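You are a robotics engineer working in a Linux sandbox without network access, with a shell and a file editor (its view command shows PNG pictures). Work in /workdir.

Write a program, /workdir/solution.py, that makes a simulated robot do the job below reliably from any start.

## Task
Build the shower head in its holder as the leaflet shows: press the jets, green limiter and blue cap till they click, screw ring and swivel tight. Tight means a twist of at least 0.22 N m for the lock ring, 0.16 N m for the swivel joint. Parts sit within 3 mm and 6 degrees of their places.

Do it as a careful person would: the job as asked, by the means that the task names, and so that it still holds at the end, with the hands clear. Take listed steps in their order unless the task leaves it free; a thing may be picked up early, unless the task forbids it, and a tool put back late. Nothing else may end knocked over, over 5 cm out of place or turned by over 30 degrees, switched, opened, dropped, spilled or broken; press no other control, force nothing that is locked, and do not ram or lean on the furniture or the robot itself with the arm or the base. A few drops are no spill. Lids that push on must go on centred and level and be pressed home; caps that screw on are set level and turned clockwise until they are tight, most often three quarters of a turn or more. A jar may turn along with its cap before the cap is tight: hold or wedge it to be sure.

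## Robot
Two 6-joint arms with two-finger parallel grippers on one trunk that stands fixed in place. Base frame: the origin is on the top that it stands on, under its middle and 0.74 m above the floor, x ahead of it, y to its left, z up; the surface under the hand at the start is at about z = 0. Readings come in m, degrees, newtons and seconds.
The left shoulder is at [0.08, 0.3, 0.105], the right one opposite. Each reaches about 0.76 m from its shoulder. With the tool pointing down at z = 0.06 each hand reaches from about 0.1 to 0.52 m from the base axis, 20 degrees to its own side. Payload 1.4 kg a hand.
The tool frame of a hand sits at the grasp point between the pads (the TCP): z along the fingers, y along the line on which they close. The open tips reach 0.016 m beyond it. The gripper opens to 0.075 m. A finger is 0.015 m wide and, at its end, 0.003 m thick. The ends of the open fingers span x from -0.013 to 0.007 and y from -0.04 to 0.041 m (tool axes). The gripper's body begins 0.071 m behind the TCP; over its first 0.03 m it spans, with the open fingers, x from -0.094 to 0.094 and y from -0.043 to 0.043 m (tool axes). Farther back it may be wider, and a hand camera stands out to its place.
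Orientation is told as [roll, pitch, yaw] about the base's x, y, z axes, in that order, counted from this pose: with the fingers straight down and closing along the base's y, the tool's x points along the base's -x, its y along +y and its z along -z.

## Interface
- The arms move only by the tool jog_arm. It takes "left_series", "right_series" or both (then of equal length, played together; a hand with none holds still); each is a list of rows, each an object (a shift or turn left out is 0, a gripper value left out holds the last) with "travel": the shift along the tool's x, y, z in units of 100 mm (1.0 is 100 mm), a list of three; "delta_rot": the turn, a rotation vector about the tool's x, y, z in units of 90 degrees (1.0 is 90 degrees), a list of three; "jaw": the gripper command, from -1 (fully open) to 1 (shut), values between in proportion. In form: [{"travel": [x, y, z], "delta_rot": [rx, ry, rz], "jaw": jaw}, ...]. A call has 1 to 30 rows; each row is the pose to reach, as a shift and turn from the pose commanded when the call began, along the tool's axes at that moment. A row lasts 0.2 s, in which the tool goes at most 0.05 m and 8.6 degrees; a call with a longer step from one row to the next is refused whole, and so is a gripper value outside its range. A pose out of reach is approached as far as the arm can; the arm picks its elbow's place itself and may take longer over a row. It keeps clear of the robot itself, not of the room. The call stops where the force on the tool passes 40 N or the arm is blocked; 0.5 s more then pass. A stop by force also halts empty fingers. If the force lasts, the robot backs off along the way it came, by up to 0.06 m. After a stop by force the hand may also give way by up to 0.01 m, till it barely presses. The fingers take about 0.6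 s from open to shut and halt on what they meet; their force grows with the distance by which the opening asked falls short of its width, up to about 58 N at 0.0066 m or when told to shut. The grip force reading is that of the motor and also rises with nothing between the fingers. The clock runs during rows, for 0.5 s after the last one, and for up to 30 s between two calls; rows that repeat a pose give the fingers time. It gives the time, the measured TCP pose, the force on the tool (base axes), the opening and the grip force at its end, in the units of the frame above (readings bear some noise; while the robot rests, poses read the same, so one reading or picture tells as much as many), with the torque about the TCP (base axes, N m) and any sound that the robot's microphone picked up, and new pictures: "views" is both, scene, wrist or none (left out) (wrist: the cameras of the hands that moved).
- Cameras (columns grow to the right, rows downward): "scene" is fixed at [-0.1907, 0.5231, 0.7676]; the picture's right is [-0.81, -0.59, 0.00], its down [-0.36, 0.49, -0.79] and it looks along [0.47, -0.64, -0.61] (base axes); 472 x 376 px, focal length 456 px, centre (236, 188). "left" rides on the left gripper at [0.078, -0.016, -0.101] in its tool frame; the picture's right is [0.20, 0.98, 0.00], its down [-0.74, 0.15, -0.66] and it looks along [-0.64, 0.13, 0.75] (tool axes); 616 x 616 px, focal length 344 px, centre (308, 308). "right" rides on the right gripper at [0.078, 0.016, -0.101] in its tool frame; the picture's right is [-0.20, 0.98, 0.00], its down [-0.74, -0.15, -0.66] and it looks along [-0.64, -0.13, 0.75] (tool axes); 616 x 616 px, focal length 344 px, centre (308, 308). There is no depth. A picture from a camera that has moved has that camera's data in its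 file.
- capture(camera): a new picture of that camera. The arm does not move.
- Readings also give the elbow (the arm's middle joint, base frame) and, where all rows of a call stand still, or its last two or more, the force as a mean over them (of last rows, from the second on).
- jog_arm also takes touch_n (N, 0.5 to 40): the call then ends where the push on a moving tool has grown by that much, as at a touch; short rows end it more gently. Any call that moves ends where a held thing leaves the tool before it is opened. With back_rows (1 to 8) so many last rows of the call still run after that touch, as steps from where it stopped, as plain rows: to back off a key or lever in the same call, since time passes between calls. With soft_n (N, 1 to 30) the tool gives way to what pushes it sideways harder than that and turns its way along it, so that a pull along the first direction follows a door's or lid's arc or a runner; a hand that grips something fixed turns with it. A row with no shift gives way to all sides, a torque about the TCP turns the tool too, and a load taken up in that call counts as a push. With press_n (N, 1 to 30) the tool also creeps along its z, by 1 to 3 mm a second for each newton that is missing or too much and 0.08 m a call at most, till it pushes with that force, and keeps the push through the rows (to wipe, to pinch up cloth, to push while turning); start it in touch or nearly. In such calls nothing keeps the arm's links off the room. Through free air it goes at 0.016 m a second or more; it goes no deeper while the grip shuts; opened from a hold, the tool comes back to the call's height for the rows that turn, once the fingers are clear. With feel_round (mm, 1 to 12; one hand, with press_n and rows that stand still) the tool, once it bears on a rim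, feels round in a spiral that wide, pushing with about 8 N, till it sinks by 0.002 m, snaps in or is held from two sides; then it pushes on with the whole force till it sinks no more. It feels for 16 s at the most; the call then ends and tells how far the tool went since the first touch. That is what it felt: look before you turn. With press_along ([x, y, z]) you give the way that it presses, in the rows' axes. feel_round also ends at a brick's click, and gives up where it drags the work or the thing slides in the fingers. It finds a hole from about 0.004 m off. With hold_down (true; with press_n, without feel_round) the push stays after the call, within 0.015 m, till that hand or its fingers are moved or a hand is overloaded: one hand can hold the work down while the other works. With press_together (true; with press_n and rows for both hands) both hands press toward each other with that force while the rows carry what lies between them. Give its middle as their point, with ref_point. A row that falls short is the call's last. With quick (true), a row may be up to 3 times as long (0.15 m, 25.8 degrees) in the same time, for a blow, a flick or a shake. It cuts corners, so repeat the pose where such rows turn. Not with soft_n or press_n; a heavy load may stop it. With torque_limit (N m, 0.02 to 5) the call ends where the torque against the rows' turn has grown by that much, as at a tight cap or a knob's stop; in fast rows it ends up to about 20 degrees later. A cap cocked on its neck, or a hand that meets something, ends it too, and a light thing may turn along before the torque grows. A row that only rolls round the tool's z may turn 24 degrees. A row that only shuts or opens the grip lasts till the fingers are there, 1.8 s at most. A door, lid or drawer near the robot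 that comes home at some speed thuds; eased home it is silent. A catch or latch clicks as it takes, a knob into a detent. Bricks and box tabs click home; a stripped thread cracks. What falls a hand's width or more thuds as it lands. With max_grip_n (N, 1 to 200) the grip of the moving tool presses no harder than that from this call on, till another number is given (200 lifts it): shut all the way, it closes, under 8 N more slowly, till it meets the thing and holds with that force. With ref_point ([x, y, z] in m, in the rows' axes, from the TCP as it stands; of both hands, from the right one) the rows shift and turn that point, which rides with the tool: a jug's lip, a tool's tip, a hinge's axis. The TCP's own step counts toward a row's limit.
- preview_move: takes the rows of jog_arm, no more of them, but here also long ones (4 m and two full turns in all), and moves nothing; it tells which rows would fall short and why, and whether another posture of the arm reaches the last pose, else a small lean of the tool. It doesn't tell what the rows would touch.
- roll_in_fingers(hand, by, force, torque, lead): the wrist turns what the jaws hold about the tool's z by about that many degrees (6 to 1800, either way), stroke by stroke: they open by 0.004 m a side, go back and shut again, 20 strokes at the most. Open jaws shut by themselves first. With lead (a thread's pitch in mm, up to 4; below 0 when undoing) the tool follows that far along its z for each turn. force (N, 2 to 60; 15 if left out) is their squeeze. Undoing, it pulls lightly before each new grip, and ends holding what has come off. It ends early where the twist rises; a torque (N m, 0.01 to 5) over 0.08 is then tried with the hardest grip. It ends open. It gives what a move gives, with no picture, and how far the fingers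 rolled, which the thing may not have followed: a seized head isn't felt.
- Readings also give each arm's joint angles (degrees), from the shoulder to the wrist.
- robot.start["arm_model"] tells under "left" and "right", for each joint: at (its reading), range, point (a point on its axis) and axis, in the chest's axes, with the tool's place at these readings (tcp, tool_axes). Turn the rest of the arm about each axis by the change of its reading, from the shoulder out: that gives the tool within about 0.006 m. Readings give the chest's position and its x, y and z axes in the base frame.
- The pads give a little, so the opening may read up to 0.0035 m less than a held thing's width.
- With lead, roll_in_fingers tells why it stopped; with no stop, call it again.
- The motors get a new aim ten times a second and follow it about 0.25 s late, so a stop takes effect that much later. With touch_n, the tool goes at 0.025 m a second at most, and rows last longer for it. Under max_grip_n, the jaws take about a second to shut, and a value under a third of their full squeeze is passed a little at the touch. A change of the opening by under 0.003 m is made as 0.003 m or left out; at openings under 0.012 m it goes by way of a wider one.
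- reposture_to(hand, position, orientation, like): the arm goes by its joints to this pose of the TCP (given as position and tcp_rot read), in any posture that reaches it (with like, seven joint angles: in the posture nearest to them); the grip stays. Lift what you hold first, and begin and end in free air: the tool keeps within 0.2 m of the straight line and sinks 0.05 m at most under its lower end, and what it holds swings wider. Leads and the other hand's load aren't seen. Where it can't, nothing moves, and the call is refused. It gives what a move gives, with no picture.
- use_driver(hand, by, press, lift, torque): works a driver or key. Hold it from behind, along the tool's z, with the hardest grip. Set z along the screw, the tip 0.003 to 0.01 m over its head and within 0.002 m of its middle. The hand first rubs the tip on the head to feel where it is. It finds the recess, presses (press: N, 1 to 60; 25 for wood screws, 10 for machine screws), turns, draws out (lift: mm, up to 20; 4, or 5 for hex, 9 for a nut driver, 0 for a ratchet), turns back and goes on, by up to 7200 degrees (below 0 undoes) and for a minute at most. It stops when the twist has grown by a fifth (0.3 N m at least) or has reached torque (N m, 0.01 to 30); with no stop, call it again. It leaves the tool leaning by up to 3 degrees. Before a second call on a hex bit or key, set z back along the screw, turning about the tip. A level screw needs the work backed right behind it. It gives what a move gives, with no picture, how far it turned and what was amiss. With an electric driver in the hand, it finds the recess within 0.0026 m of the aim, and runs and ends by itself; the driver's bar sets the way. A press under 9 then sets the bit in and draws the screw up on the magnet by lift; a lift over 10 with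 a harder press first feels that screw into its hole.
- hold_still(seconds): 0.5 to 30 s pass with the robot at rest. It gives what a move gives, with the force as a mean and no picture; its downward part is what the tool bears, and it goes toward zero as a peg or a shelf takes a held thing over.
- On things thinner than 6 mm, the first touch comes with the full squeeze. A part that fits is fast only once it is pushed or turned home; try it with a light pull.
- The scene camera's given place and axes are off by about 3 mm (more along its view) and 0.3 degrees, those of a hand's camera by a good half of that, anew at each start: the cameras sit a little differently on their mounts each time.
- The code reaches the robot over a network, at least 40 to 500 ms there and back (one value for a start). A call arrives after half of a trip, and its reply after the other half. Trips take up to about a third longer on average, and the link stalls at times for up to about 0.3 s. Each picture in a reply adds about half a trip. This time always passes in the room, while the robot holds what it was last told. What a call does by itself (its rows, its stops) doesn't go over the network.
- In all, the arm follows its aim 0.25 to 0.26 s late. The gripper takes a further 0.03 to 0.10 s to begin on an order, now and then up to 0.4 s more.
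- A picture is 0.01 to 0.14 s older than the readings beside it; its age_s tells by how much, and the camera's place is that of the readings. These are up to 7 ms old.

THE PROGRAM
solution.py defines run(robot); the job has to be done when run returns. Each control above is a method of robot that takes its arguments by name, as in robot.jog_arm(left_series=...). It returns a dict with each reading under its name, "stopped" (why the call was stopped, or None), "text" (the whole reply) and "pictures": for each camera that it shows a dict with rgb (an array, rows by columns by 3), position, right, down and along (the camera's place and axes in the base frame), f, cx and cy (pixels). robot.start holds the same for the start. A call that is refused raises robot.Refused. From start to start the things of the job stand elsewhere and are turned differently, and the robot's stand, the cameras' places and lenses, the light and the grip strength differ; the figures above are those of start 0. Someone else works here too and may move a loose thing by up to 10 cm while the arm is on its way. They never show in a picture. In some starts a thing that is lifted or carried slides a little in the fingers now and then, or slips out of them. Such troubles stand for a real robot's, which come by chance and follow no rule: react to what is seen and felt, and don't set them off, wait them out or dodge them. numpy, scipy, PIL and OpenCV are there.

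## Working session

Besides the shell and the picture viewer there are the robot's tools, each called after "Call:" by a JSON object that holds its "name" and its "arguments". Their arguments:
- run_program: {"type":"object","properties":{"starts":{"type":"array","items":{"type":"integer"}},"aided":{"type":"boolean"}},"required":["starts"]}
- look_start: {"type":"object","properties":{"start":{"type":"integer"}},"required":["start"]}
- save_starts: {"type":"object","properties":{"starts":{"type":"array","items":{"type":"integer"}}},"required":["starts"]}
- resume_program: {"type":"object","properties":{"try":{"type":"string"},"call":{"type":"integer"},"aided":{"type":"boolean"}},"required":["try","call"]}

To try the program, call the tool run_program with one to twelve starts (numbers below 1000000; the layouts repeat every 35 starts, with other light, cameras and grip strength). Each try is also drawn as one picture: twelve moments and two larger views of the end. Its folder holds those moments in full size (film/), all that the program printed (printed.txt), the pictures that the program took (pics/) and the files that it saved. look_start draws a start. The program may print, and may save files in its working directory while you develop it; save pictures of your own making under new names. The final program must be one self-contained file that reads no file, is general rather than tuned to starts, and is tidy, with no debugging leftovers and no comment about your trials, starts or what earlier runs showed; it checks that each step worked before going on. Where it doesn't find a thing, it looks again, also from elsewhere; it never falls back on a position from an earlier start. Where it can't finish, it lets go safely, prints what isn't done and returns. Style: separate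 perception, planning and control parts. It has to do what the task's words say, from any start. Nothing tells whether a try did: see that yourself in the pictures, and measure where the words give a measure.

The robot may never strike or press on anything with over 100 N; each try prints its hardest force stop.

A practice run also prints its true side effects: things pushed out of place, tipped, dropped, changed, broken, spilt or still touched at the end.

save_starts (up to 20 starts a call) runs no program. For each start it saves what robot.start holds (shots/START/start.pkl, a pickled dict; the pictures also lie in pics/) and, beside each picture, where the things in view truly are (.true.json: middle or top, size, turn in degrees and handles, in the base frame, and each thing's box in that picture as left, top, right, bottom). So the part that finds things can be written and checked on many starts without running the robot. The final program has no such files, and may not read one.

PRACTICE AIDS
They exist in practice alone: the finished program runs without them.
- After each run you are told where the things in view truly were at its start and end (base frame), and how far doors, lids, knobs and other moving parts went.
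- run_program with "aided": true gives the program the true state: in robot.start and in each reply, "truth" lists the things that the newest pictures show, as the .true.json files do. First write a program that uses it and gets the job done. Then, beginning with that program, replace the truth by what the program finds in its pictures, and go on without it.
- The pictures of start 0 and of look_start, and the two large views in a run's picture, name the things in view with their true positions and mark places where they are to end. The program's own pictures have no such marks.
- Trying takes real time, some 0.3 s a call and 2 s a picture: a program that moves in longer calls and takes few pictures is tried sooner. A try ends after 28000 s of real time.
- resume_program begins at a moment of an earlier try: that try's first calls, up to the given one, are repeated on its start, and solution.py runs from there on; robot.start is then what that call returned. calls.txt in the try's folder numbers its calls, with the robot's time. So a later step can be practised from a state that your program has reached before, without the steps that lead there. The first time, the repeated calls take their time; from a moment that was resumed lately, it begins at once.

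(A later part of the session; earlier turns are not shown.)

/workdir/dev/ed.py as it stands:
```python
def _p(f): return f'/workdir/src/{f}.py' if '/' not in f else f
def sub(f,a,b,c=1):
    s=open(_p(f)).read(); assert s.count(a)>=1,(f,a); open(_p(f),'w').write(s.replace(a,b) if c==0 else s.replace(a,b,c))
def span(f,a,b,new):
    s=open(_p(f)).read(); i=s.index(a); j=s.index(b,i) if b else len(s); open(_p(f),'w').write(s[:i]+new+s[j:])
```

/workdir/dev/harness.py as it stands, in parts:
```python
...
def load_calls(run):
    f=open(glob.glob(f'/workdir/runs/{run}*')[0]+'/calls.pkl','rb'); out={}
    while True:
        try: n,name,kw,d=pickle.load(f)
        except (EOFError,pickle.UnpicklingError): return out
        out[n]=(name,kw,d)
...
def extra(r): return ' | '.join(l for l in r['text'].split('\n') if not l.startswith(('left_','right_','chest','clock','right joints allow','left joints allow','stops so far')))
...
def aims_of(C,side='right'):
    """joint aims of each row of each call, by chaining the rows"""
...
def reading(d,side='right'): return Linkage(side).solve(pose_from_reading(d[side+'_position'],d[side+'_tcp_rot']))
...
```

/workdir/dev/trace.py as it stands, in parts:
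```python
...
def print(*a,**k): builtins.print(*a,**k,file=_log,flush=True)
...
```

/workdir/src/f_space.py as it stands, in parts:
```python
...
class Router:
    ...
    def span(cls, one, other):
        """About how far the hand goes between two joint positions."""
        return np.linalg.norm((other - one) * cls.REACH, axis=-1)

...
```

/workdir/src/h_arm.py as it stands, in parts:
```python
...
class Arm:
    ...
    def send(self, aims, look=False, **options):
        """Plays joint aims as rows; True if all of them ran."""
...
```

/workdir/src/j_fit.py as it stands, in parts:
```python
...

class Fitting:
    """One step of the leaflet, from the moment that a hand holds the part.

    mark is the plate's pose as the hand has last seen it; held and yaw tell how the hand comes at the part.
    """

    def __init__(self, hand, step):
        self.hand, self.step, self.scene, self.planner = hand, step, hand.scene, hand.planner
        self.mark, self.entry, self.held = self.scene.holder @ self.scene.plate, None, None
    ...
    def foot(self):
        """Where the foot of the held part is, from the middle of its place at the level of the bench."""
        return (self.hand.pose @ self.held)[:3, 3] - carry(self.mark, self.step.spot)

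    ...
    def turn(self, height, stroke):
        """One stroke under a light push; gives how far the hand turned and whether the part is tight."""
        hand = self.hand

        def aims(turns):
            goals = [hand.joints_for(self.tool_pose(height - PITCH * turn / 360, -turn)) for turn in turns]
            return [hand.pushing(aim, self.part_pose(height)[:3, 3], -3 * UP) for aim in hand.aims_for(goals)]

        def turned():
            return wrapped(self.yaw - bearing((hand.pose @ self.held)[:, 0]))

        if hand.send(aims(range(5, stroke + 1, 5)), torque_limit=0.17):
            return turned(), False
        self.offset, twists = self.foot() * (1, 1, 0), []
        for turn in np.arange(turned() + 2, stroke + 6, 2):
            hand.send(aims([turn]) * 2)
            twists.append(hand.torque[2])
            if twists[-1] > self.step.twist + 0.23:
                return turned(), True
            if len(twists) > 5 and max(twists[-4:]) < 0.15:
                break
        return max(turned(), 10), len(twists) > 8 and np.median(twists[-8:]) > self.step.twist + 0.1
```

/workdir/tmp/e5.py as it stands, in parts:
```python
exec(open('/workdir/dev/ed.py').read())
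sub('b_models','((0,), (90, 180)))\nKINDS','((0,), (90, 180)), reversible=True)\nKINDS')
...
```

```bash
cd /workdir; export OMP_NUM_THREADS=1; cat > tmp/t.py <<'E'
exec(open('/workdir/dev/harness.py').read())
C=load_calls('053_start21'); A=aims_of(C)
for n in list(range(288,360)):
    name,kw,d=C[n]; q=reading(d)
    a=A.get(n,[None])[-1]
    print(n,len(kw.get('right_series',[])),'yaw',d['right_tcp_rot'][2],'q6',round(q[5],1),'aim6',None if a is None else round(a[5],1),'z',round(d['right_position'][2]*1e3,1),'F',d['right_contact_force'],'T',d['right_torque'],'w',d['right_width'],'g',d['right_grasp_force'],extra(d)[:70])
E
python3 tmp/t.py
```

```text
288 8 yaw 58.9 q6 -52.3 aim6 -52.1 z 89.4 F [0.3, -0.3, 0.3] T [-0.01, 0.0, -0.02] w 0.0515 g 0.2 
289 2 yaw 58.9 q6 -52.3 aim6 -52.1 z 89.2 F [0.6, 0.5, 3.4] T [0.06, 0.09, 0.01] w 0.0346 g 51.7 
290 24 yaw -60.1 q6 50.6 aim6 52.2 z 87.9 F [-0.6, -0.5, 3.7] T [0.11, -0.31, 0.12] w 0.0346 g 52.1 
291 2 yaw -59.9 q6 50.5 aim6 50.6 z 88.1 F [-1.3, 1.0, 0.0] T [0.08, -0.2, 0.02] w 0.0346 g 51.9 
292 2 yaw -59.9 q6 50.5 aim6 50.6 z 88.0 F [-1.7, -0.3, 0.0] T [0.0, -0.01, -0.04] w 0.0526 g 0.1 
293 25 yaw 58.8 q6 -52.3 aim6 -52.9 z 92.1 F [1.6, 0.0, 0.9] T [-0.02, 0.02, -0.03] w 0.0526 g 0.1 
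294 8 yaw 58.9 q6 -52.3 aim6 -52.1 z 90.2 F [-0.4, -0.7, 0.4] T [-0.01, 0.01, 0.01] w 0.0526 g 0.1 
295 8 yaw 58.9 q6 -52.4 aim6 -52.1 z 88.4 F [1.1, -0.1, 0.4] T [-0.02, 0.06, 0.0] w 0.0526 g 0.0 
296 2 yaw 58.9 q6 -52.4 aim6 -52.1 z 88.3 F [0.5, 0.1, 1.1] T [-0.04, 0.05, -0.03] w 0.0344 g 52.2 
297 24 yaw 55.9 q6 -49.9 aim6 52.2 z 88.5 F [0.9, 2.6, 0.5] T [-0.18, -0.21, -0.09] w 0.0341 g 50.9 stopped in row 3 (right hand): the torque grew by the amount asked; th
298 2 yaw 55.0 q6 -49.2 aim6 -47.7 z 88.3 F [2.5, 0.4, 3.9] T [0.05, 0.38, -0.02] w 0.034 g 50.0 
299 2 yaw 53.3 q6 -47.7 aim6 -45.9 z 88.0 F [-1.8, 0.2, 2.4] T [-0.01, -0.08, 0.1] w 0.0338 g 49.2 
300 2 yaw 50.4 q6 -44.9 aim6 -44.1 z 88.0 F [-1.1, 0.7, 3.1] T [0.01, 0.08, -0.09] w 0.0331 g 45.4 
301 2 yaw 48.3 q6 -43.1 aim6 -42.4 z 87.6 F [-3.6, 0.7, 1.4] T [-0.07, -0.16, -0.03] w 0.0328 g 42.6 
302 2 yaw 47.4 q6 -42.2 aim6 -40.6 z 87.7 F [-1.6, 0.1, 1.0] T [-0.02, -0.12, 0.04] w 0.0326 g 42.9 
303 2 yaw 46.2 q6 -41.1 aim6 -38.8 z 87.6 F [-0.9, -0.5, 1.0] T [0.02, 0.12, 0.13] w 0.0325 g 42.9 
304 2 yaw 46.6 q6 -41.3 aim6 -41.1 z 88.0 F [0.3, -0.3, 0.9] T [0.04, 0.11, -0.07] w 0.0325 g 42.5 
305 2 yaw 46.7 q6 -41.4 aim6 -41.1 z 88.0 F [0.3, 0.6, -0.2] T [0.02, -0.01, -0.06] w 0.0515 g 0.0 
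306 4 yaw 59.9 q6 -53.2 aim6 -52.9 z 92.7 F [3.4, 0.6, 1.3] T [-0.01, -0.01, -0.06] w 0.0515 g 0.1 
307 8 yaw 59.8 q6 -53.0 aim6 -52.1 z 90.0 F [1.1, -1.1, 0.1] T [0.0, 0.0, 0.01] w 0.0515 g 0.1 
308 8 yaw 60.0 q6 -53.7 aim6 -52.3 z 89.9 F [0.9, 0.1, 0.5] T [0.01, -0.02, 0.02] w 0.0515 g 0.1 
309 8 yaw 59.7 q6 -52.8 aim6 -52.1 z 90.6 F [0.7, -0.2, 0.4] T [-0.01, 0.0, 0.03] w 0.0515 g 0.0 
310 8 yaw 59.8 q6 -53.5 aim6 -52.5 z 90.6 F [-0.3, -0.2, 1.1] T [-0.02, 0.0, 0.02] w 0.0515 g 0.1 
311 8 yaw 59.9 q6 -53.4 aim6 -52.2 z 90.0 F [-0.4, -0.5, 0.4] T [-0.05, 0.0, 0.01] w 0.0515 g 0.0 
312 2 yaw 59.9 q6 -53.4 aim6 -52.2 z 89.0 F [0.1, -0.3, 1.4] T [-0.05, -0.09, -0.01] w 0.0346 g 51.7 
313 24 yaw 56.3 q6 -50.4 aim6 52.0 z 88.8 F [1.3, 1.4, 1.2] T [-0.14, -0.24, -0.1] w 0.0343 g 50.7 stopped in row 3 (right hand): the torque grew by the amount asked; th
314 2 yaw 55.5 q6 -49.7 aim6 -48.1 z 88.4 F [-2.4, 0.5, 2.1] T [-0.02, -0.12, 0.05] w 0.0343 g 50.6 
315 2 yaw 54.4 q6 -48.7 aim6 -46.4 z 88.5 F [-0.9, -0.9, 0.5] T [-0.08, -0.13, 0.17] w 0.0343 g 50.4 
316 2 yaw 52.4 q6 -47.0 aim6 -44.6 z 88.3 F [-2.8, -0.3, 2.4] T [0.0, -0.01, 0.17] w 0.0341 g 49.2 
317 2 yaw 49.8 q6 -44.4 aim6 -42.8 z 88.2 F [-1.2, -0.3, 2.3] T [0.05, 0.17, 0.06] w 0.0337 g 47.4 
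318 2 yaw 47.1 q6 -42.1 aim6 -41.0 z 88.1 F [-0.9, 1.0, 1.6] T [-0.01, 0.05, -0.08] w 0.0331 g 44.3 
319 2 yaw 45.4 q6 -40.5 aim6 -39.2 z 88.2 F [-1.3, 1.4, 2.1] T [-0.13, -0.18, 0.03] w 0.0326 g 41.9 
320 2 yaw 44.3 q6 -39.5 aim6 -37.5 z 88.2 F [-2.1, 1.6, 1.4] T [-0.14, -0.16, 0.1] w 0.0325 g 51.4 
321 2 yaw 44.8 q6 -39.8 aim6 -39.5 z 88.6 F [-0.3, 0.8, 0.5] T [-0.09, -0.14, -0.03] w 0.0325 g 51.5 
322 2 yaw 44.7 q6 -39.8 aim6 -39.5 z 88.5 F [0.8, -0.3, 0.9] T [-0.01, -0.02, 0.0] w 0.0526 g 0.0 
323 4 yaw 60.0 q6 -53.6 aim6 -52.9 z 92.5 F [2.1, -0.8, 1.3] T [0.04, -0.01, -0.02] w 0.0526 g 0.1 
324 8 yaw 59.9 q6 -53.4 aim6 -52.1 z 90.5 F [1.0, -0.4, 1.6] T [-0.04, 0.02, 0.01] w 0.0526 g 0.1 
325 8 yaw 60.0 q6 -53.4 aim6 -52.2 z 90.5 F [-0.1, -0.3, 0.1] T [-0.02, 0.01, 0.0] w 0.0526 g 0.2 
326 2 yaw 60.0 q6 -53.4 aim6 -52.2 z 88.8 F [-0.3, -1.3, 1.2] T [-0.03, 0.01, 0.03] w 0.0526 g 0.0 
327 2 yaw 60.0 q6 -53.4 aim6 -52.2 z 88.4 F [-0.4, 0.1, 2.1] T [0.06, -0.02, -0.03] w 0.0347 g 51.9 
328 24 yaw 57.7 q6 -51.4 aim6 52.4 z 88.6 F [0.8, 2.1, 1.6] T [-0.24, -0.24, -0.08] w 0.0347 g 51.7 stopped in row 2 (right hand): the torque grew by the amount asked; th
329 2 yaw 57.0 q6 -50.9 aim6 -49.2 z 88.2 F [-1.1, 0.8, 3.5] T [-0.15, -0.29, 0.1] w 0.0347 g 52.2 
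330 2 yaw 56.1 q6 -50.0 aim6 -47.4 z 88.0 F [-1.6, 0.1, 2.3] T [-0.09, -0.13, 0.19] w 0.0347 g 52.2 
331 2 yaw 54.8 q6 -48.7 aim6 -45.6 z 88.0 F [-2.1, 1.5, 1.5] T [0.08, 0.04, 0.25] w 0.0346 g 51.6 
332 2 yaw 53.0 q6 -47.3 aim6 -43.8 z 87.7 F [-2.0, 0.2, 2.8] T [0.02, -0.01, 0.25] w 0.0346 g 50.8 
333 2 yaw 50.5 q6 -44.9 aim6 -42.0 z 87.7 F [-1.1, 0.3, 0.7] T [-0.04, -0.03, 0.25] w 0.0343 g 50.1 
334 2 yaw 47.8 q6 -42.6 aim6 -40.3 z 87.5 F [-2.2, -0.2, 2.2] T [-0.02, -0.04, 0.14] w 0.0338 g 47.9 
335 2 yaw 44.8 q6 -39.7 aim6 -38.5 z 87.6 F [-0.5, 0.4, 1.3] T [0.03, 0.08, -0.03] w 0.033 g 42.7 
336 2 yaw 42.8 q6 -38.1 aim6 -36.7 z 87.4 F [-0.4, 1.1, 2.7] T [-0.03, -0.02, 0.03] w 0.0326 g 50.6 
337 2 yaw 41.7 q6 -37.1 aim6 -35.0 z 87.4 F [-1.6, 0.8, 1.6] T [-0.11, -0.11, 0.13] w 0.0325 g 51.3 
338 2 yaw 42.1 q6 -37.3 aim6 -37.1 z 87.7 F [0.9, 0.5, 1.2] T [-0.01, 0.01, -0.07] w 0.0325 g 50.9 
339 2 yaw 42.5 q6 -37.7 aim6 -37.1 z 87.8 F [0.8, 0.6, 0.4] T [-0.04, 0.03, -0.03] w 0.0526 g 0.0 
340 4 yaw 60.4 q6 -53.7 aim6 -52.9 z 92.4 F [1.3, 0.3, -0.7] T [0.02, 0.01, -0.04] w 0.0526 g 0.1 
341 8 yaw 60.1 q6 -53.7 aim6 -52.1 z 90.5 F [-0.1, 0.0, 0.6] T [0.01, 0.01, 0.0] w 0.0526 g 0.0 
342 2 yaw 60.1 q6 -53.6 aim6 -52.1 z 89.3 F [-0.3, 0.1, 0.8] T [-0.03, 0.02, 0.03] w 0.0526 g 0.0 
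343 2 yaw 60.2 q6 -53.6 aim6 -52.1 z 88.3 F [-0.8, -0.1, 1.1] T [-0.09, -0.23, 0.03] w 0.0349 g 51.7 
344 24 yaw 58.6 q6 -52.4 aim6 52.3 z 88.6 F [1.1, 2.0, 0.6] T [-0.22, -0.26, -0.04] w 0.0349 g 52.2 stopped in row 2 (right hand): the torque grew by the amount asked; th
345 2 yaw 57.9 q6 -51.7 aim6 -50.0 z 88.3 F [-3.0, -0.2, 0.9] T [-0.03, -0.28, 0.1] w 0.0349 g 52.2 
346 2 yaw 57.0 q6 -50.6 aim6 -48.2 z 87.9 F [-1.6, -1.0, 1.2] T [0.07, 0.02, 0.2] w 0.0348 g 51.9 
347 2 yaw 56.1 q6 -49.9 aim6 -46.5 z 87.7 F [-0.3, -0.9, 3.3] T [0.01, 0.17, 0.38] w 0.0348 g 52.1 
348 2 yaw 53.9 q6 -47.9 aim6 -44.7 z 87.6 F [-0.6, -1.4, 2.0] T [0.05, 0.06, 0.34] w 0.0347 g 51.4 
349 2 yaw 51.3 q6 -45.7 aim6 -42.9 z 87.5 F [-1.4, -0.2, 2.4] T [-0.02, 0.0, 0.3] w 0.0346 g 50.7 
350 2 yaw 48.6 q6 -43.3 aim6 -41.1 z 87.5 F [-4.4, 1.1, 1.7] T [-0.08, -0.24, 0.13] w 0.0343 g 49.6 
351 2 yaw 46.5 q6 -41.3 aim6 -39.3 z 87.7 F [-2.3, 0.8, 2.0] T [0.0, 0.04, 0.19] w 0.034 g 48.2 
352 2 yaw 43.2 q6 -38.7 aim6 -37.6 z 87.6 F [-0.8, 0.2, 3.9] T [0.0, -0.02, -0.12] w 0.0334 g 44.0 
353 2 yaw 41.0 q6 -36.6 aim6 -35.8 z 87.4 F [-1.8, 0.9, 2.5] T [-0.01, 0.0, -0.03] w 0.0329 g 41.5 
354 2 yaw 39.6 q6 -35.3 aim6 -34.1 z 87.4 F [-2.2, 2.0, 1.5] T [-0.08, -0.09, 0.07] w 0.0326 g 50.7 
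355 2 yaw 38.6 q6 -34.5 aim6 -32.3 z 87.4 F [-1.9, 1.2, 1.9] T [-0.12, -0.18, 0.26] w 0.0325 g 50.5 
356 2 yaw 37.7 q6 -33.7 aim6 -30.6 z 87.4 F [-1.2, 1.0, 1.9] T [-0.06, -0.1, 0.3] w 0.0324 g 49.7 
357 2 yaw 36.2 q6 -32.3 aim6 -28.8 z 87.3 F [-2.1, 1.3, 1.8] T [-0.19, -0.13, 0.38] w 0.0323 g 49.3 
358 2 yaw 34.8 q6 -31.2 aim6 -27.1 z 87.4 F [0.0, 0.8, 3.8] T [-0.01, 0.07, 0.48] w 0.0323 g 48.6 
359 2 yaw 35.2 q6 -31.5 aim6 -31.2 z 87.6 F [0.5, -0.1, 0.7] T [-0.1, -0.15, 0.02] w 0.0323 g 48.7 
```

```bash
cd /workdir; for f in runs/03[5-9]*/log.txt runs/04*/log.txt runs/05[1-3]*/log.txt; do awk -v f=$(basename $(dirname $f)) '/ plan /{k=$3} /  turn /{ if (k=="swivel" && NF>11) {s=$0; sub(/.* T \(/,"",s); gsub(/0\./,"",s); print f, $3,$4,$9,s}}' $f; done | cut -c1-230 | head -70
```

```text
038_start13 122 False 0.029 -07 19 24 26 28 30 33 28)
038_start13 7 True 0.0288 -20 18 25 36 43)
038_start17 27 True 0.0291 -07 17 26 29 30 28 47)
038_start19 49 True 0.0289 -07 18 20 21 28 25 27 27 31 41)
038_start23 36 True 0.0287 -17 20 23 25 32 28 30 28 30 33 39 40)
038_start24 69 True 0.0289 -12 16 22 26 22 24 28 27 30 26 23 44)
038_start25 33 True 0.0286 -06 20 23 26 27 29 26 28 44)
041_start12 103 True 0.0286 -10 24 25 26 30 34 53)
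041_start20 123 False 0.0291 -06 13 27 25 27 31 33 32)
041_start20 5 True 0.0291 -19 14 27 46)
041_start22 120 False 0.0288 -04 09 05 10 03 04 08)
041_start22 123 False 0.029 -02 25 31 30 33)
041_start22 7 True 0.0288 -17 18 28 36 42)
041_start26 124 False 0.029 -05 26 30 28 30)
041_start26 5 True 0.0287 -14 20 32 50)
041_start27 24 True 0.0286 -04 20 20 28 28 30 29 29 54)
041_start28 124 False 0.0288 02 15 22 23 27)
041_start28 8 True 0.0286 -14 11 30 28 59)
041_start29 36 True 0.0285 -13 27 22 23 30 29 31 34 54)
041_start30 30 True 0.0288 -06 23 28 27 30 26 28 30 59)
041_start31 29 True 0.0288 -04 25 26 27 29 28 31 51)
041_start32 18 True 0.0291 -09 16 17 30 32 32 33 61)
043_start34 38 True 0.029 -08 25 27 26 25 28 27 35 40)
047_start11 43 True 0.0288 -09 25 26 26 27 33 30 33 42)
047_start46 16 True 0.0288 -10 20 44)
047_start69 25 True 0.0288 -02 32 30 34 34 48)
047_start8 75 True 0.0289 -08 21 23 22 26 24 30 28 26 40)
049_start2 123 True 0.0289 -07 16 18 18 24 26 28 29 28 31 30)
051_start3 28 True 0.0288 -10 17 27 27 30 33 33 36 54)
051_start4 25 True 0.029 -16 19 21 22 22 25 25 28 26 31 51)
051_start6 20 True 0.0287 -12 12 20 21 25 28 27 30 28 29 41)
052_start13 77 True 0.0288 -09 16 23 24 24 25 35 34 33 43)
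053_start13 124 False 0.0292 -03 18 23 28 30 30)
053_start13 7 True 0.0289 -19 16 35 36 41)
053_start17 122 False 0.029 -05 14 25 23 22 29 34 32)
053_start17 6 True 0.029 -13 14 27 32 45)
053_start21 123 False 0.0287 -08 06 24 21 25 29 30)
053_start21 3 True 0.0289 -02 17 48)
053_start6 18 True 0.0287 -14 23 26 28 29 31 29 55)
```

```bash
cd /workdir; cat > tmp/e.py <<'E'
exec(open('/workdir/dev/ed.py').read())
span('j_fit','''        self.offset, twists = self.foot() * (1, 1, 0), []''',None,'''        self.offset, twists, widths = self.foot() * (1, 1, 0), [], []
        for turn in np.arange(turned() + 2, stroke + 6, 2):
            hand.send(aims([turn]) * 2)
            twists.append(hand.torque[2])
            widths.append(hand.width)
            if twists[-1] > self.step.twist + FRICTION_TWIST:
                return turned(), True
            rolling_off_corners = np.ptp(widths[-5:]) > 0.25 * MM
            if len(twists) > 5 and max(twists[-4:]) < 0.15 and not rolling_off_corners:
                break
        slipping = len(twists) > 20 and np.median(twists[-20:]) > self.step.twist + FRICTION_TWIST / 2
        return max(turned(), 10), slipping
''')
sub('j_fit','''class Fitting:''','''FRICTION_TWIST = 0.23  # N m: the most that the joints' friction adds to the twist that is read


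class Fitting:''')
E
python3 tmp/e.py; rm dev/inject.json; cat src/d_calibration.py src/e_detect.py src/f_space.py
```

```text
# =============================================================================
# Perception: where a hand and its camera truly are
# =============================================================================

def measure_mount(side, picture, width, told):
    """The camera's pose in the tool's frame, from where it shows the fingers."""
    match = fit_edges(picture, fingers_body(side, width), inverse(told), spread(2, 0.17), (14, 10, 6, 4, 2.5, 2))
    return inverse(match.pose) if match.quality > 0.5 else told


class HandPicture(Picture):
    """A picture of a hand's camera, whose pose follows the arm's calibration."""

    PALM = np.array([(-94, -60, -67), (-94, 60, -67), (8, 60, -67), (8, -60, -67), (20, -60, -130), (20, 60, -130)])

    def __init__(self, data, calibration, joints, width):
        super().__init__(data, calibration.linkage.side)
        self.calibration, self.joints, self.width = calibration, joints, width
        fingers = [[finger_point(self.camera, width, finger, *point) for point in piece]
                   for finger in (1, -1) for piece in FINGER_PIECES]
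        mask = np.zeros(self.covered.shape, np.uint8)
        for points in (*fingers, self.PALM):
            fill_hull(mask, self.pixels(carry(inverse(calibration.mount), np.array(points) * MM)))
        self.covered = cv2.dilate(mask, np.ones((5, 5), np.uint8)) > 0

    @property
    def pose(self):
        return self.calibration.camera(self.joints)

    def doubt(self, thing):
        return self.calibration.doubt(self.joints, thing)


class Calibration:
    """Learns from views of the holder how an arm differs from its readings.

    The values are the joints' zero errors, their sag, and errors of the arm's stand and of its tool.
    """

    USUAL = np.radians(np.r_[np.zeros(6), 0.3, 0.0, 0.35, np.zeros(12)])
    SPREAD = np.r_[np.radians([1, 1.2, 1.2, 3.5, 3.5, 3.5, 0.25, 0.4, 0.3]),
                   0.02, 0.02, 0.007, np.radians([0.7, 1, 3]), 0.002, 0.002, 0.002, np.radians([0.25, 0.25, 0.25])]
    VIEW_ERROR = spread(0.4, 0.15)

    def __init__(self, linkage, mount):
        self.linkage, self.mount = linkage, mount
        self.views = []
        self.adopt(self.USUAL, np.diag(self.SPREAD ** 2))

    def adopt(self, values, covariance):
        self.values, self.covariance = values, covariance
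        self.stand = shift(self.linkage.root) @ twist(values[9:15]) @ shift(-self.linkage.root)
        self.tool = twist(values[15:21])

    @staticmethod
    def loads(joints):
        """The weight that bears on each joint, in units of its own."""
        upper, fore, wrist = np.sin(np.radians(np.cumsum(joints[1:4]) - (0, Linkage.CRANK, 0)))
        loads = np.zeros((6, 3))
        loads[1:4] = np.diag([upper + 0.6 * fore + 0.15 * wrist, 0.6 * fore + 0.15 * wrist, wrist])
        return loads

    def errors(self, joints):
        return np.degrees(self.values[:6] + self.loads(joints) @ self.values[6:9])

    def pose(self, joints):
        """The tool's true pose."""
        return self.stand @ self.linkage.pose(joints + self.errors(joints)) @ self.tool

    def camera(self, joints):
        return self.pose(joints) @ self.mount

    def solve(self, pose):
        """The joint readings at which the tool truly has this pose."""
        true = self.linkage.solve(inverse(self.stand) @ pose @ inverse(self.tool))
        return None if true is None else true - self.errors(true - np.degrees(self.values[:6]))

    def slopes(self, joints, thing):
        """How a thing seen from these joints seems to move, in its own frame, with each value."""
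        points, axes, _ = self.linkage.chain(joints + self.errors(joints))
        tool = self.pose(joints)

        def turns(points, axes):
            return np.hstack([np.cross(axes, thing[:3, 3] - points) @ thing[:3, :3], axes @ thing[:3, :3]]).T

        def shifts(axes):
            return np.hstack([axes @ thing[:3, :3], np.zeros((3, 3))]).T

        of_joints = turns(carry(self.stand, points), axes @ self.stand[:3, :3].T)
        return np.hstack([of_joints, of_joints @ self.loads(joints), shifts(np.eye(3)),
                          turns(self.linkage.root, np.eye(3)), shifts(tool[:3, :3].T),
                          turns(tool[:3, 3], tool[:3, :3].T)])

    def doubt(self, joints, thing):
        """The covariance with which a thing of known pose is foreseen in the picture."""
        slopes = self.slopes(joints, thing)
        return slopes @ self.covariance @ slopes.T + self.VIEW_ERROR

    def learn(self, joints, match, thing):
        weight = match.information @ np.linalg.inv(np.eye(6) + self.VIEW_ERROR @ match.information)
        self.views.append((joints, match.pose, thing, weight))
        for _ in range(3 if len(self.views) < 8 else 1):
            total = np.diag(self.SPREAD ** -2.0)
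            pull = total @ (self.USUAL - self.values)
            for joints, seen, thing, weight in self.views:
                miss = untwist(inverse(thing) @ self.camera(joints) @ seen)
                slopes = self.slopes(joints, thing)
                trust = 1 if len(self.views) < 6 or seen is match.pose else 1 / math.sqrt(1 + miss @ weight @ miss / 20)
                total += trust * slopes.T @ weight @ slopes
                pull -= trust * slopes.T @ weight @ miss
            self.adopt(self.values + np.linalg.solve(total, pull), np.linalg.inv(total))
# =============================================================================
# Perception: finding the holder, the leaflet and the parts
# =============================================================================

class Palette:
    """Tells colours apart by how they differ from the bench top's, as one camera sees it."""

    TINTS = {"teal": (-0.8, 0.13), "green": (-0.75, -0.5), "blue": (-0.58, 0.7), "orange": (0.55, -0.6),
             "brass": (0.2, -0.9)}
    PALE = np.array([-0.4, 0.92])

    def __init__(self, picture):
        tints, light = self.measure(picture)
        spots = picture.on_level(np.argwhere(np.ones_like(light))[:, ::-1]).reshape(*light.shape, 3)
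        ahead = (np.abs(spots[..., :2] - (0.33, 0)) < (0.3, 0.45)).all(2) & ~picture.covered
        bright = tints[ahead & (light > np.percentile(light[ahead], 90) - 0.7)]
        warm = bright @ self.PALE < np.percentile(bright @ self.PALE, 35)
        self.bench = self.commonest(bright, np.median(bright[warm], axis=0))

    @staticmethod
    def measure(picture):
        logs = np.log(cv2.GaussianBlur(picture.rgb, (0, 0), 0.9) + 0.02)
        return logs[..., ::2] - logs[..., 1:2], logs[..., 1]

    @staticmethod
    def commonest(tints, near):
        for _ in range(3):
            weights = np.exp(-((tints - near) ** 2).sum(1) / (2 * 0.03 ** 2))
            near = (weights @ tints + 30 * near) / (weights.sum() + 30)
        return near

    def masks(self, picture):
        """A mask for each colour, for pale or grey things, and for the bare bench."""
        tints, _ = self.measure(picture)
        tints -= self.commonest(tints[::5, ::5][~picture.covered[::5, ::5]], self.bench)
        along = tints @ np.array([unit(tint) for tint in self.TINTS.values()], np.float32).T
        vivid = along.max(2) > 0.32
        masks = {name: vivid & (along.argmax(2) == index) for index, name in enumerate(self.TINTS)}
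        plain = cv2.dilate(vivid.astype(np.uint8), np.ones((5, 5), np.uint8)) == 0
        paleness = cv2.GaussianBlur(tints @ self.PALE, (0, 0), 0.8)
        return {**masks, "pale": plain & (paleness > 0.065), "bench": plain & (np.abs(paleness) < 0.065)}


def blobs(mask, least):
    """The pixels (column, row) of each patch of the mask, largest first."""
    count, labels, stats, _ = cv2.connectedComponentsWithStats(mask.astype(np.uint8))
    return [np.argwhere(labels == label)[:, ::-1] for label in sorted(range(1, count), key=lambda at: -stats[at, 4])[:12]
            if stats[label, 4] >= least]


def find_holder(picture, masks):
    """The holder's pose, but for a half turn, or None. Its brass stem gives it away."""
    best, doubt = None, spread((12, 12, 0.1), (0.1, 0.1, 8))
    for blob in blobs(masks["brass"] & ~picture.covered, 40)[:6]:
        place = picture.on_level(blob.mean(0), 0.057) * (1, 1, 0)
        for yaw in range(0, 180, 15) if length(place) < 0.9 else ():
            guess = stance(place, yaw)
            match = locate(picture, HOLDER, guess, doubt + picture.doubt(guess))
            if match.count > 120 and match.quality > (best.quality if best else 0.6):
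                best = match
    if best:
        seen = picture.pose @ best.pose
        return stance(seen[:3, 3] * (1, 1, 0), bearing(seen[:, 0]))


def find_leaflet(pictures, masks, holder):
    """The pose of the leaflet, which stands off one long side of the holder, or None."""
    edges = LEAFLET.edges
    inner, outer = edges.points - 6 * MM * edges.outwards, edges.points + 10 * MM * edges.outwards
    places = np.array(list(itertools.product(np.arange(0.19, 0.34, 0.008), np.arange(-0.2, 0.2, 0.008), [0])))
    papers = []
    for picture, mask in zip(pictures, masks):
        light = picture.lab[..., 0] / np.median(picture.lab[..., 0][mask["bench"] & ~picture.covered])
        papers.append(cv2.blur(mask["pale"] * np.clip(light * 2 - 1, 0, 1.2).astype(np.float32), (3, 3)))
    tried = []
    for side, yaw in itertools.product((0, 180), range(-10, 11, 2)):
        facing, scores = holder @ about(UP, side), 0
        for picture, paper in zip(pictures, papers):
            points = carry(about(UP, yaw), np.vstack([inner, outer])) + places[:, None]
            points = carry(inverse(picture.pose) @ facing, points)
            shown = picture.shows(points.reshape(-1, 3)).reshape(len(places), 2, -1).all(1)
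            values = sampled(paper, picture.pixels(points)).reshape(len(places), 2, -1)
            scores += (shown * (values[:, 0] - values[:, 1])).sum(1)
        tried.append((scores.max(), facing @ stance(places[scores.argmax()], yaw)))
    score, pose = max(tried, key=lambda entry: entry[0])
    return pose if score > 35 else None


class Thing:
    """A part. merit tells how well it has been seen; a propped one doesn't rest on the bench alone."""

    def __init__(self, kind, pose, merit=0.0, propped=False):
        self.kind, self.pose, self.merit, self.propped = kind, pose, merit, propped

    def doubt(self, millimetres, degrees):
        """The covariance of its pose if it may have slid and turned by so much."""
        if self.propped:
            return spread(1.5 * millimetres, degrees)
        turn = np.kron(np.eye(2), self.pose[:3, :3])
        return turn.T @ spread((millimetres, millimetres, 0.2), (0.3, 0.3, degrees)) @ turn

    @property
    def place(self):
        return carry(self.pose, self.kind.middle)

    @property
    def upright(self):
        return self.pose[2, 2] > 0.9


def silhouette(picture, kind, pose):
    """The pixels around a part's own colour. The lower faces of chrome parts mirror the bench."""
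    points = carry(pose, kind.body.edges.points if kind.chrome else kind.cloud)
    if kind.chrome:
        points = points[points[:, 2] > points[:, 2].min() + 0.31 * np.ptp(points[:, 2])]
    return picture.pixels(carry(inverse(picture.pose), points))


class Patch:
    """A patch of one colour in a picture, to be explained by a part."""

    def __init__(self, picture, pixels, clear):
        self.picture, pad = picture, 10 + np.ptp(pixels, axis=0).max() // 2
        self.corner, end = np.maximum(pixels.min(0) - pad, 0), pixels.max(0) + pad
        self.clear = clear[self.corner[1]:end[1], self.corner[0]:end[0]]
        self.mask = self.drawn(pixels)
        self.area, self.middle = self.mask.sum(), self.centroid(self.mask)
        around = cv2.dilate(self.mask, np.ones((7, 7), np.uint8)) > self.mask
        self.whole = self.clear[around].mean() ** 3

    def drawn(self, pixels):
        return fill_hull(np.zeros(self.clear.shape, np.uint8), pixels - self.corner) & self.clear

    def centroid(self, mask):
        moments = cv2.moments(mask, True)
        return self.corner + np.array([moments["m10"], moments["m01"]]) / max(moments["m00"], 1)

    def overlap(self, kind, pose):
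        """How well the part's outline covers the patch (0 to 1); nothing if most of it is hidden."""
        outline = silhouette(self.picture, kind, pose)
        mask = self.drawn(outline)
        if mask.sum() < 0.45 * cv2.contourArea(cv2.convexHull(outline.astype(np.float32))):
            return 0.0
        return (mask & self.mask).sum() / max((mask | self.mask).sum(), 1)

    def laid_over(self, kind, rest, yaw):
        """The pose of a resting part whose outline is centred on the patch."""
        height = carry(rest, kind.middle)[2]
        target = self.picture.on_level(self.middle, height)
        pose = stance(target * (1, 1, 0), yaw) @ rest
        for _ in range(2):
            mask = self.drawn(silhouette(self.picture, kind, pose))
            if mask.any():
                pose = shift(target - self.picture.on_level(self.centroid(mask), height)) @ pose
        return pose

    def likeliest(self, kind, poses, count):
        overlaps = np.array([self.overlap(kind, pose) for pose in poses])
        return [poses[index] for index in np.argsort(-overlaps)[:count]
                if overlaps[index] > max(0.5, overlaps.max() - 0.15)]

    def resting(self, kind, rest):
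        """Guesses at a part that has this rest on the bench."""
        expected = self.drawn(silhouette(self.picture, kind, self.laid_over(kind, rest, 0))).sum()
        if not 0.3 * expected < self.area < 2.2 * expected:
            return []
        yaws = range(0, 360, 12) if abs(rest[2, 2]) < 0.9 else range(0, 90, 9) if kind.square else (0,)
        poses = [self.laid_over(kind, rest, yaw) for yaw in yaws]
        return [Thing(kind, pose) for pose in self.likeliest(kind, poses, 10 if kind.square else 8)]

    def propped(self, kind, way_out):
        """Guesses at a part that lies on a fixture or leans against one, turned any way.
        way_out tells how far a part has to go in a direction to be clear of the fixtures."""
        poses, eye = [], self.picture.pose[:3, 3]
        for rest in kind.attitudes:
            pose, pixel, height = rest, self.middle, carry(rest, kind.middle)[2]
            for _ in range(3):
                spot = self.picture.on_level(pixel, height)
                pose = shift(spot * (1, 1, 0)) @ rest
                pose = shift(unit(eye - spot) * way_out(kind, pose, unit(eye - spot))) @ pose
                mask = self.drawn(silhouette(self.picture, kind, pose))
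                pixel = pixel + (self.middle - self.centroid(mask)) * mask.any()
            poses.append(pose)
        return [Thing(kind, pose, propped=True) for pose in self.likeliest(kind, poses, 30)]

    def explain(self, guesses, screens):
        """The Thing that fits the patch best, or None."""
        best, highest = None, 0.0
        for guess in guesses:
            kind, doubt = guess.kind, guess.doubt(2, 7) + self.picture.doubt(guess.pose)
            match = locate(self.picture, kind.body, guess.pose, doubt, screens)
            pose = self.picture.pose @ match.pose
            overlap = self.overlap(kind, pose)
            score = overlap + 2 * match.quality - 0.15 * guess.propped
            if overlap > (0.6 if kind.chrome else 0.68) and match.quality > 0.3 and score > highest:
                merit = math.sqrt(self.area) * self.whole * overlap * match.quality
                best, highest = Thing(kind, pose, merit, guess.propped), score
        return best
# =============================================================================
# Planning: free space and routes through it
# =============================================================================

def row_of_balls(start, end, radius, count):
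    return np.c_[np.linspace(start, end, count), np.full(count, radius)]


FINGER_BALLS = np.vstack([
    row_of_balls((4, 1.5, 14.5), (4, 5.5, -10), 2, 5), row_of_balls((-4.5, 1.5, 14.5), (-27, 2, -10), 2, 6),
    row_of_balls((3, 8, -17), (2, 22, -52), 4, 5), row_of_balls((-32, 3, -18), (-86, 10, -68), 4, 9),
    row_of_balls((-12, 5, -20), (-40, 14, -58), 6, 4), row_of_balls((0, 20, -66), (-84, 20, -70), 8, 5),
    row_of_balls((3, 3, -16), (5, 3, -64), 4, 6), row_of_balls((4, 12, -36), (5, 12, -60), 4, 3)])
PALM_BALLS = np.vstack([
    *(row_of_balls((x, -34, -81), (x, 34, -81), 14, 4) for x in (-6, -31, -57, -83)),
    row_of_balls((-44, 0, -105), (-44, 0, -165), 36, 3), row_of_balls((0, 4, -122), (62, 13, -114), 16, 4),
    [(84, 16, -108, 17)]])
POST_BALLS = np.vstack([row_of_balls((2, 0, 0), (-58, 0, 600), 38, 18), [(0, 0, 10, 60)]]) * MM
# The stand as it is, and as the robot takes it when it keeps its arms clear of itself.
STAND_BALLS = np.vstack([POST_BALLS, *(row_of_balls((x, y - 90, 0), (x, y + 90, 0), 16, 8) * MM
                                       for x in (38, 82) for y in (-300, 300))])
BARRED_BALLS = np.vstack([POST_BALLS, *(row_of_balls((60, y - 70, z), (60, y + 70, z), 45, 6) * MM
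                                        for z in (13, 43) for y in (-300, 300))])


def moved(pose, balls):
    return np.c_[carry(pose, balls[:, :3]), balls[:, 3]]


def hand_balls(side, widths, load):
    """Balls (x, y, z, radius) in the tool's frame that fill a hand, at one or more openings, and what it holds."""
    parts = [PALM_BALLS * (1, 1 if side == "right" else -1, 1, 1) * MM]
    parts += [(FINGER_BALLS + (0, width / MM / 2, 0, 0)) * (1, finger, 1, 1) * MM
              for width in np.atleast_1d(widths) for finger in (1, -1)]
    if load:
        parts.append(np.c_[carry(load.pose, load.kind.cloud), np.full(len(load.kind.cloud), 1 * MM)])
    return np.vstack(parts)


def arm_balls(linkage, joints, hand):
    """The balls of an ideal arm: of its hand and wrist, its forearm, and its shoulder and upper arm."""
    (root, shoulder, elbow, knuckle, centre, _), axes, tool = linkage.chain(joints)
    outer = np.vstack([moved(tool, hand), (*(centre - axes[4] * linkage.sign * 0.05), 0.042)])
    links = np.c_[elbow + np.linspace(-0.2, 1, 7)[:, None] * (knuckle - elbow), np.full(7, 0.05)]
    inner = np.vstack([(*(root - UP * 0.08), 0.045), (*(root - UP * 0.035), 0.05),
                       (*(root + (shoulder - root) / 3 + UP * 0.01), 0.06),
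                       np.c_[shoulder + np.linspace(0.15, 0.75, 5)[:, None] * (elbow - shoulder), np.full(5, 0.046)]])
    return outer, links, inner


def true_balls(calibration, joints, hand):
    """The same, where they truly are."""
    ideal = arm_balls(calibration.linkage, joints + calibration.errors(joints), moved(calibration.tool, hand))
    return [moved(calibration.stand, balls) for balls in ideal]


def gap_between(balls, others):
    squares = (balls[:, :3] ** 2).sum(1)[:, None] + (others[:, :3] ** 2).sum(1)
    return (np.sqrt(np.abs(squares - 2 * balls[:, :3] @ others[:, :3].T)) - balls[:, 3:] - others[:, 3]).min()


class Space:
    """What an arm has to keep clear of: the table, convex solids, and balls."""

    def __init__(self, things, balls):
        normals, limits = [UP[None]], [np.zeros(1)]
        for solids, pose in things:
            for own_normals, own_limits in solids:
                normals.append(own_normals @ pose[:3, :3].T)
                limits.append(own_limits + normals[-1] @ pose[:3, 3])
        self.firsts = np.cumsum([0] + [len(each) for each in limits[:-1]])
        self.normals, self.limits, self.balls = np.vstack(normals), np.concatenate(limits), balls

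    def distances(self, points):
        """How far each point is from each solid, at least; the table comes first."""
        return np.maximum.reduceat(self.normals @ points.T - self.limits[:, None], self.firsts)

    def gaps(self, balls):
        """The least distance from these balls to the table, and to everything else."""
        to_solids = (self.distances(balls[:, :3]) - balls[:, 3]).min(1)
        return to_solids[0], min(to_solids[1:].min(initial=1), gap_between(balls, self.balls))


class Router:
    """Finds routes in joint space for one arm with given openings and a given load."""

    REACH = np.array([0.45, 0.45, 0.4, 0.25, 0.18, 0.12]) * math.pi / 180

    def __init__(self, calibration, space, barred, widths, load=None):
        self.calibration, self.space, self.barred = calibration, space, barred
        self.hand = hand_balls(calibration.linkage.side, widths, load)
        self.random = np.random.default_rng(0)

    def gaps(self, joints):
        """The arm's distance from the bench, from other things, and from where the robot stops it.
        The wrist must not cross the axis about which the arm swings."""
        linkage = self.calibration.linkage
        outer, links, inner = true_balls(self.calibration, joints, self.hand)
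        read_outer, read_links, read_inner = arm_balls(linkage, joints, self.hand)
        to_robot = min(gap_between(outer, inner) + 3 * MM, gap_between(read_outer, read_inner) - 4 * MM,
                       gap_between(np.vstack([read_outer, read_links]), self.barred) - 5 * MM,
                       linkage.wrist_reach(joints) - 0.04)
        return np.array([*self.space.gaps(np.vstack([outer, links])), to_robot])

    @classmethod
    def span(cls, one, other):
        """About how far the hand goes between two joint positions."""
        return np.linalg.norm((other - one) * cls.REACH, axis=-1)

    def route(self, start, goal, margins):
        """Joint positions from start to goal, or None; the margins narrow toward an end that is tighter."""
        ends = [(joints, self.gaps(joints) - 2 * MM) for joints in (start, goal)]

        def spare(joints):
            needed = np.min([margins, *(gaps + 0.15 * self.span(end, joints) for end, gaps in ends)], axis=0)
            return (self.gaps(joints) - needed).min()

        def free(one, other):
            done, whole = 0.0, self.span(one, other)
            while done < whole:
                left = spare(one + (other - one) * done / whole)
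                if left < 0:
                    return False
                done += max(left * 0.7, 6 * MM)
            return True

        if free(start, goal):
            return [goal]
        trees = [[[start]], [[goal]]]
        low, high = Linkage.LOW + (5, 30, 30, 60, 30, 5), Linkage.HIGH - (5, 30, 25, 3, 30, 5)
        for attempt in range(600):
            near = start + (goal - start) * self.random.uniform()
            spread = np.array([8, 14, 14, 14, 8, 12]) * (0.5 + attempt / 60)
            via = np.clip(near + self.random.normal(size=6) * np.minimum(spread, 50), low, high)
            if spare(via) < 0:
                continue
            joins = []
            for tree in trees:
                nearest = sorted(tree, key=lambda branch: len(branch) * 0.04 + self.span(branch[-1], via))[:2]
                joins.append(next((branch for branch in nearest if free(branch[-1], via)), None))
                if joins[-1]:
                    tree.append(joins[-1] + [via])
            if all(joins):
                return self.shortened(joins[0] + [via] + joins[1][::-1], free)[1:]
        return None

    @staticmethod
    def shortened(points, free):
        for share, index in itertools.product((1, 0.5, 0.5, 0.3), range(1, len(points) - 1)):
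            before, point, after = points[index - 1:index + 2]
            moved = point + ((before + after) / 2 - point) * share
            if free(before, moved) and free(moved, after):
                points[index] = moved
        return points
```

```bash
cd /workdir; awk 'length>120{print FILENAME":"FNR": "length": "$0}' src/*.py; python3 -m pyflakes --version 2>/dev/null; python3 - <<'E'
import ast,glob,re,collections
s='\n\n'.join(open(f).read() for f in sorted(glob.glob('src/*.py'))); t=ast.parse(s)
defs=set(); 
for n in ast.walk(t):
    if isinstance(n,(ast.FunctionDef,ast.ClassDef)): defs.add(n.name)
    if isinstance(n,ast.Name) and isinstance(n.ctx,ast.Store): defs.add(n.id)
    if isinstance(n,ast.Attribute) and isinstance(n.ctx,ast.Store): defs.add(n.attr)
    if isinstance(n,ast.arg): defs.add(n.arg)
used=set()
for n in ast.walk(t):
    if isinstance(n,ast.Name) and isinstance(n.ctx,ast.Load): used.add(n.id)
    if isinstance(n,ast.Attribute) and isinstance(n.ctx,ast.Load): used.add(n.attr)
print(sorted(defs-used))
for f in ast.walk(t):
    if isinstance(f,ast.FunctionDef):
        st={n.id for n in ast.walk(f) if isinstance(n,ast.Name) and isinstance(n.ctx,ast.Store)}|{a.arg for a in f.args.args}
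        ld={n.id for n in ast.walk(f) if isinstance(n,ast.Name) and isinstance(n.ctx,ast.Load)}
        if st-ld-{'_','self'}: print(f.name,st-ld-{'_','self'})
E
```

```text
src/b_models.py:107: 121: PLATE_EDGES = [rectangle(60, 60, 20, -1), circle(13.85, 20), *(circle(9.76, 20, at[:2], 1) for at in corners(34, 34, 0))]
src/b_models.py:159: 124:     return Body([circle(10.65, 47.8), circle(18.7, 47.8), rectangle(60, 60, 15.5), rectangle(60, 60, 0, rim=True), *ridges],
src/b_models.py:197: 139:         rest, middle = min(self.rests[:2] + self.rests[-1:], key=lambda rest: abs(tilt_of(rest) - tilt_of(pose))), carry(pose, self.middle)
src/e_detect.py:47: 121:     return [np.argwhere(labels == label)[:, ::-1] for label in sorted(range(1, count), key=lambda at: -stats[at, 4])[:12]
src/g_plan.py:223: 121:         clearance = np.minimum((gaps[1, 0], gaps[1:, 1].min(), gaps[:, 2].min() - 0.01), (0.018, 0.014, 0)) @ (0.5, 1, 1)
src/g_plan.py:224: 124:         strain = abs(joints[0][5]) / 30 + abs(joints[0][4] - 90) / 15 + 14 * calibration.linkage.wrist_reach(joints[0]) ** 2
src/g_plan.py:341: 122:             poses = [stance(spot, yaw) @ spun for yaw in range(0, 360, 20) for spun in (spins(rest) if lying else [rest])]
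src/h_arm.py:23: 124:         self.calibration = Calibration(self.linkage, measure_mount(side, picture, self.width, inverse(told) @ picture.told))
src/h_arm.py:174: 123:         jacobian = self.linkage.jacobian(aim + self.calibration.errors(aim), carry(inverse(self.calibration.stand), point))
src/i_hand.py:119: 121:         return (thing, picture) if free and length(thing.place - planned.place) < 0.008 and turned < 10 else (None, None)
src/j_fit.py:78: 126:             if shown and part.refine(picture, screens, 0.45 if step.kind.colour == "pale" else 0.6) and part.match.count > 20:
src/j_fit.py:238: 122:             hand.follow([hand.joints_for(self.tool_pose(self.height + 3 * MM, -back)) for back in np.r_[turned:0:-10, 0]])
src/k_job.py:46: 121:         self.hands.sort(key=lambda hand: length(self.scene.holder[:3, 3] - hand.linkage.root) - 0.03 * hand.linkage.sign)
src/k_job.py:133: 121:             gaps = self.planner.router(hand, hand.width, hand.load).gaps(hand.joints_for(pose @ inverse(hand.load.pose)))
['_', 'run']
doubt {'thing'}
```

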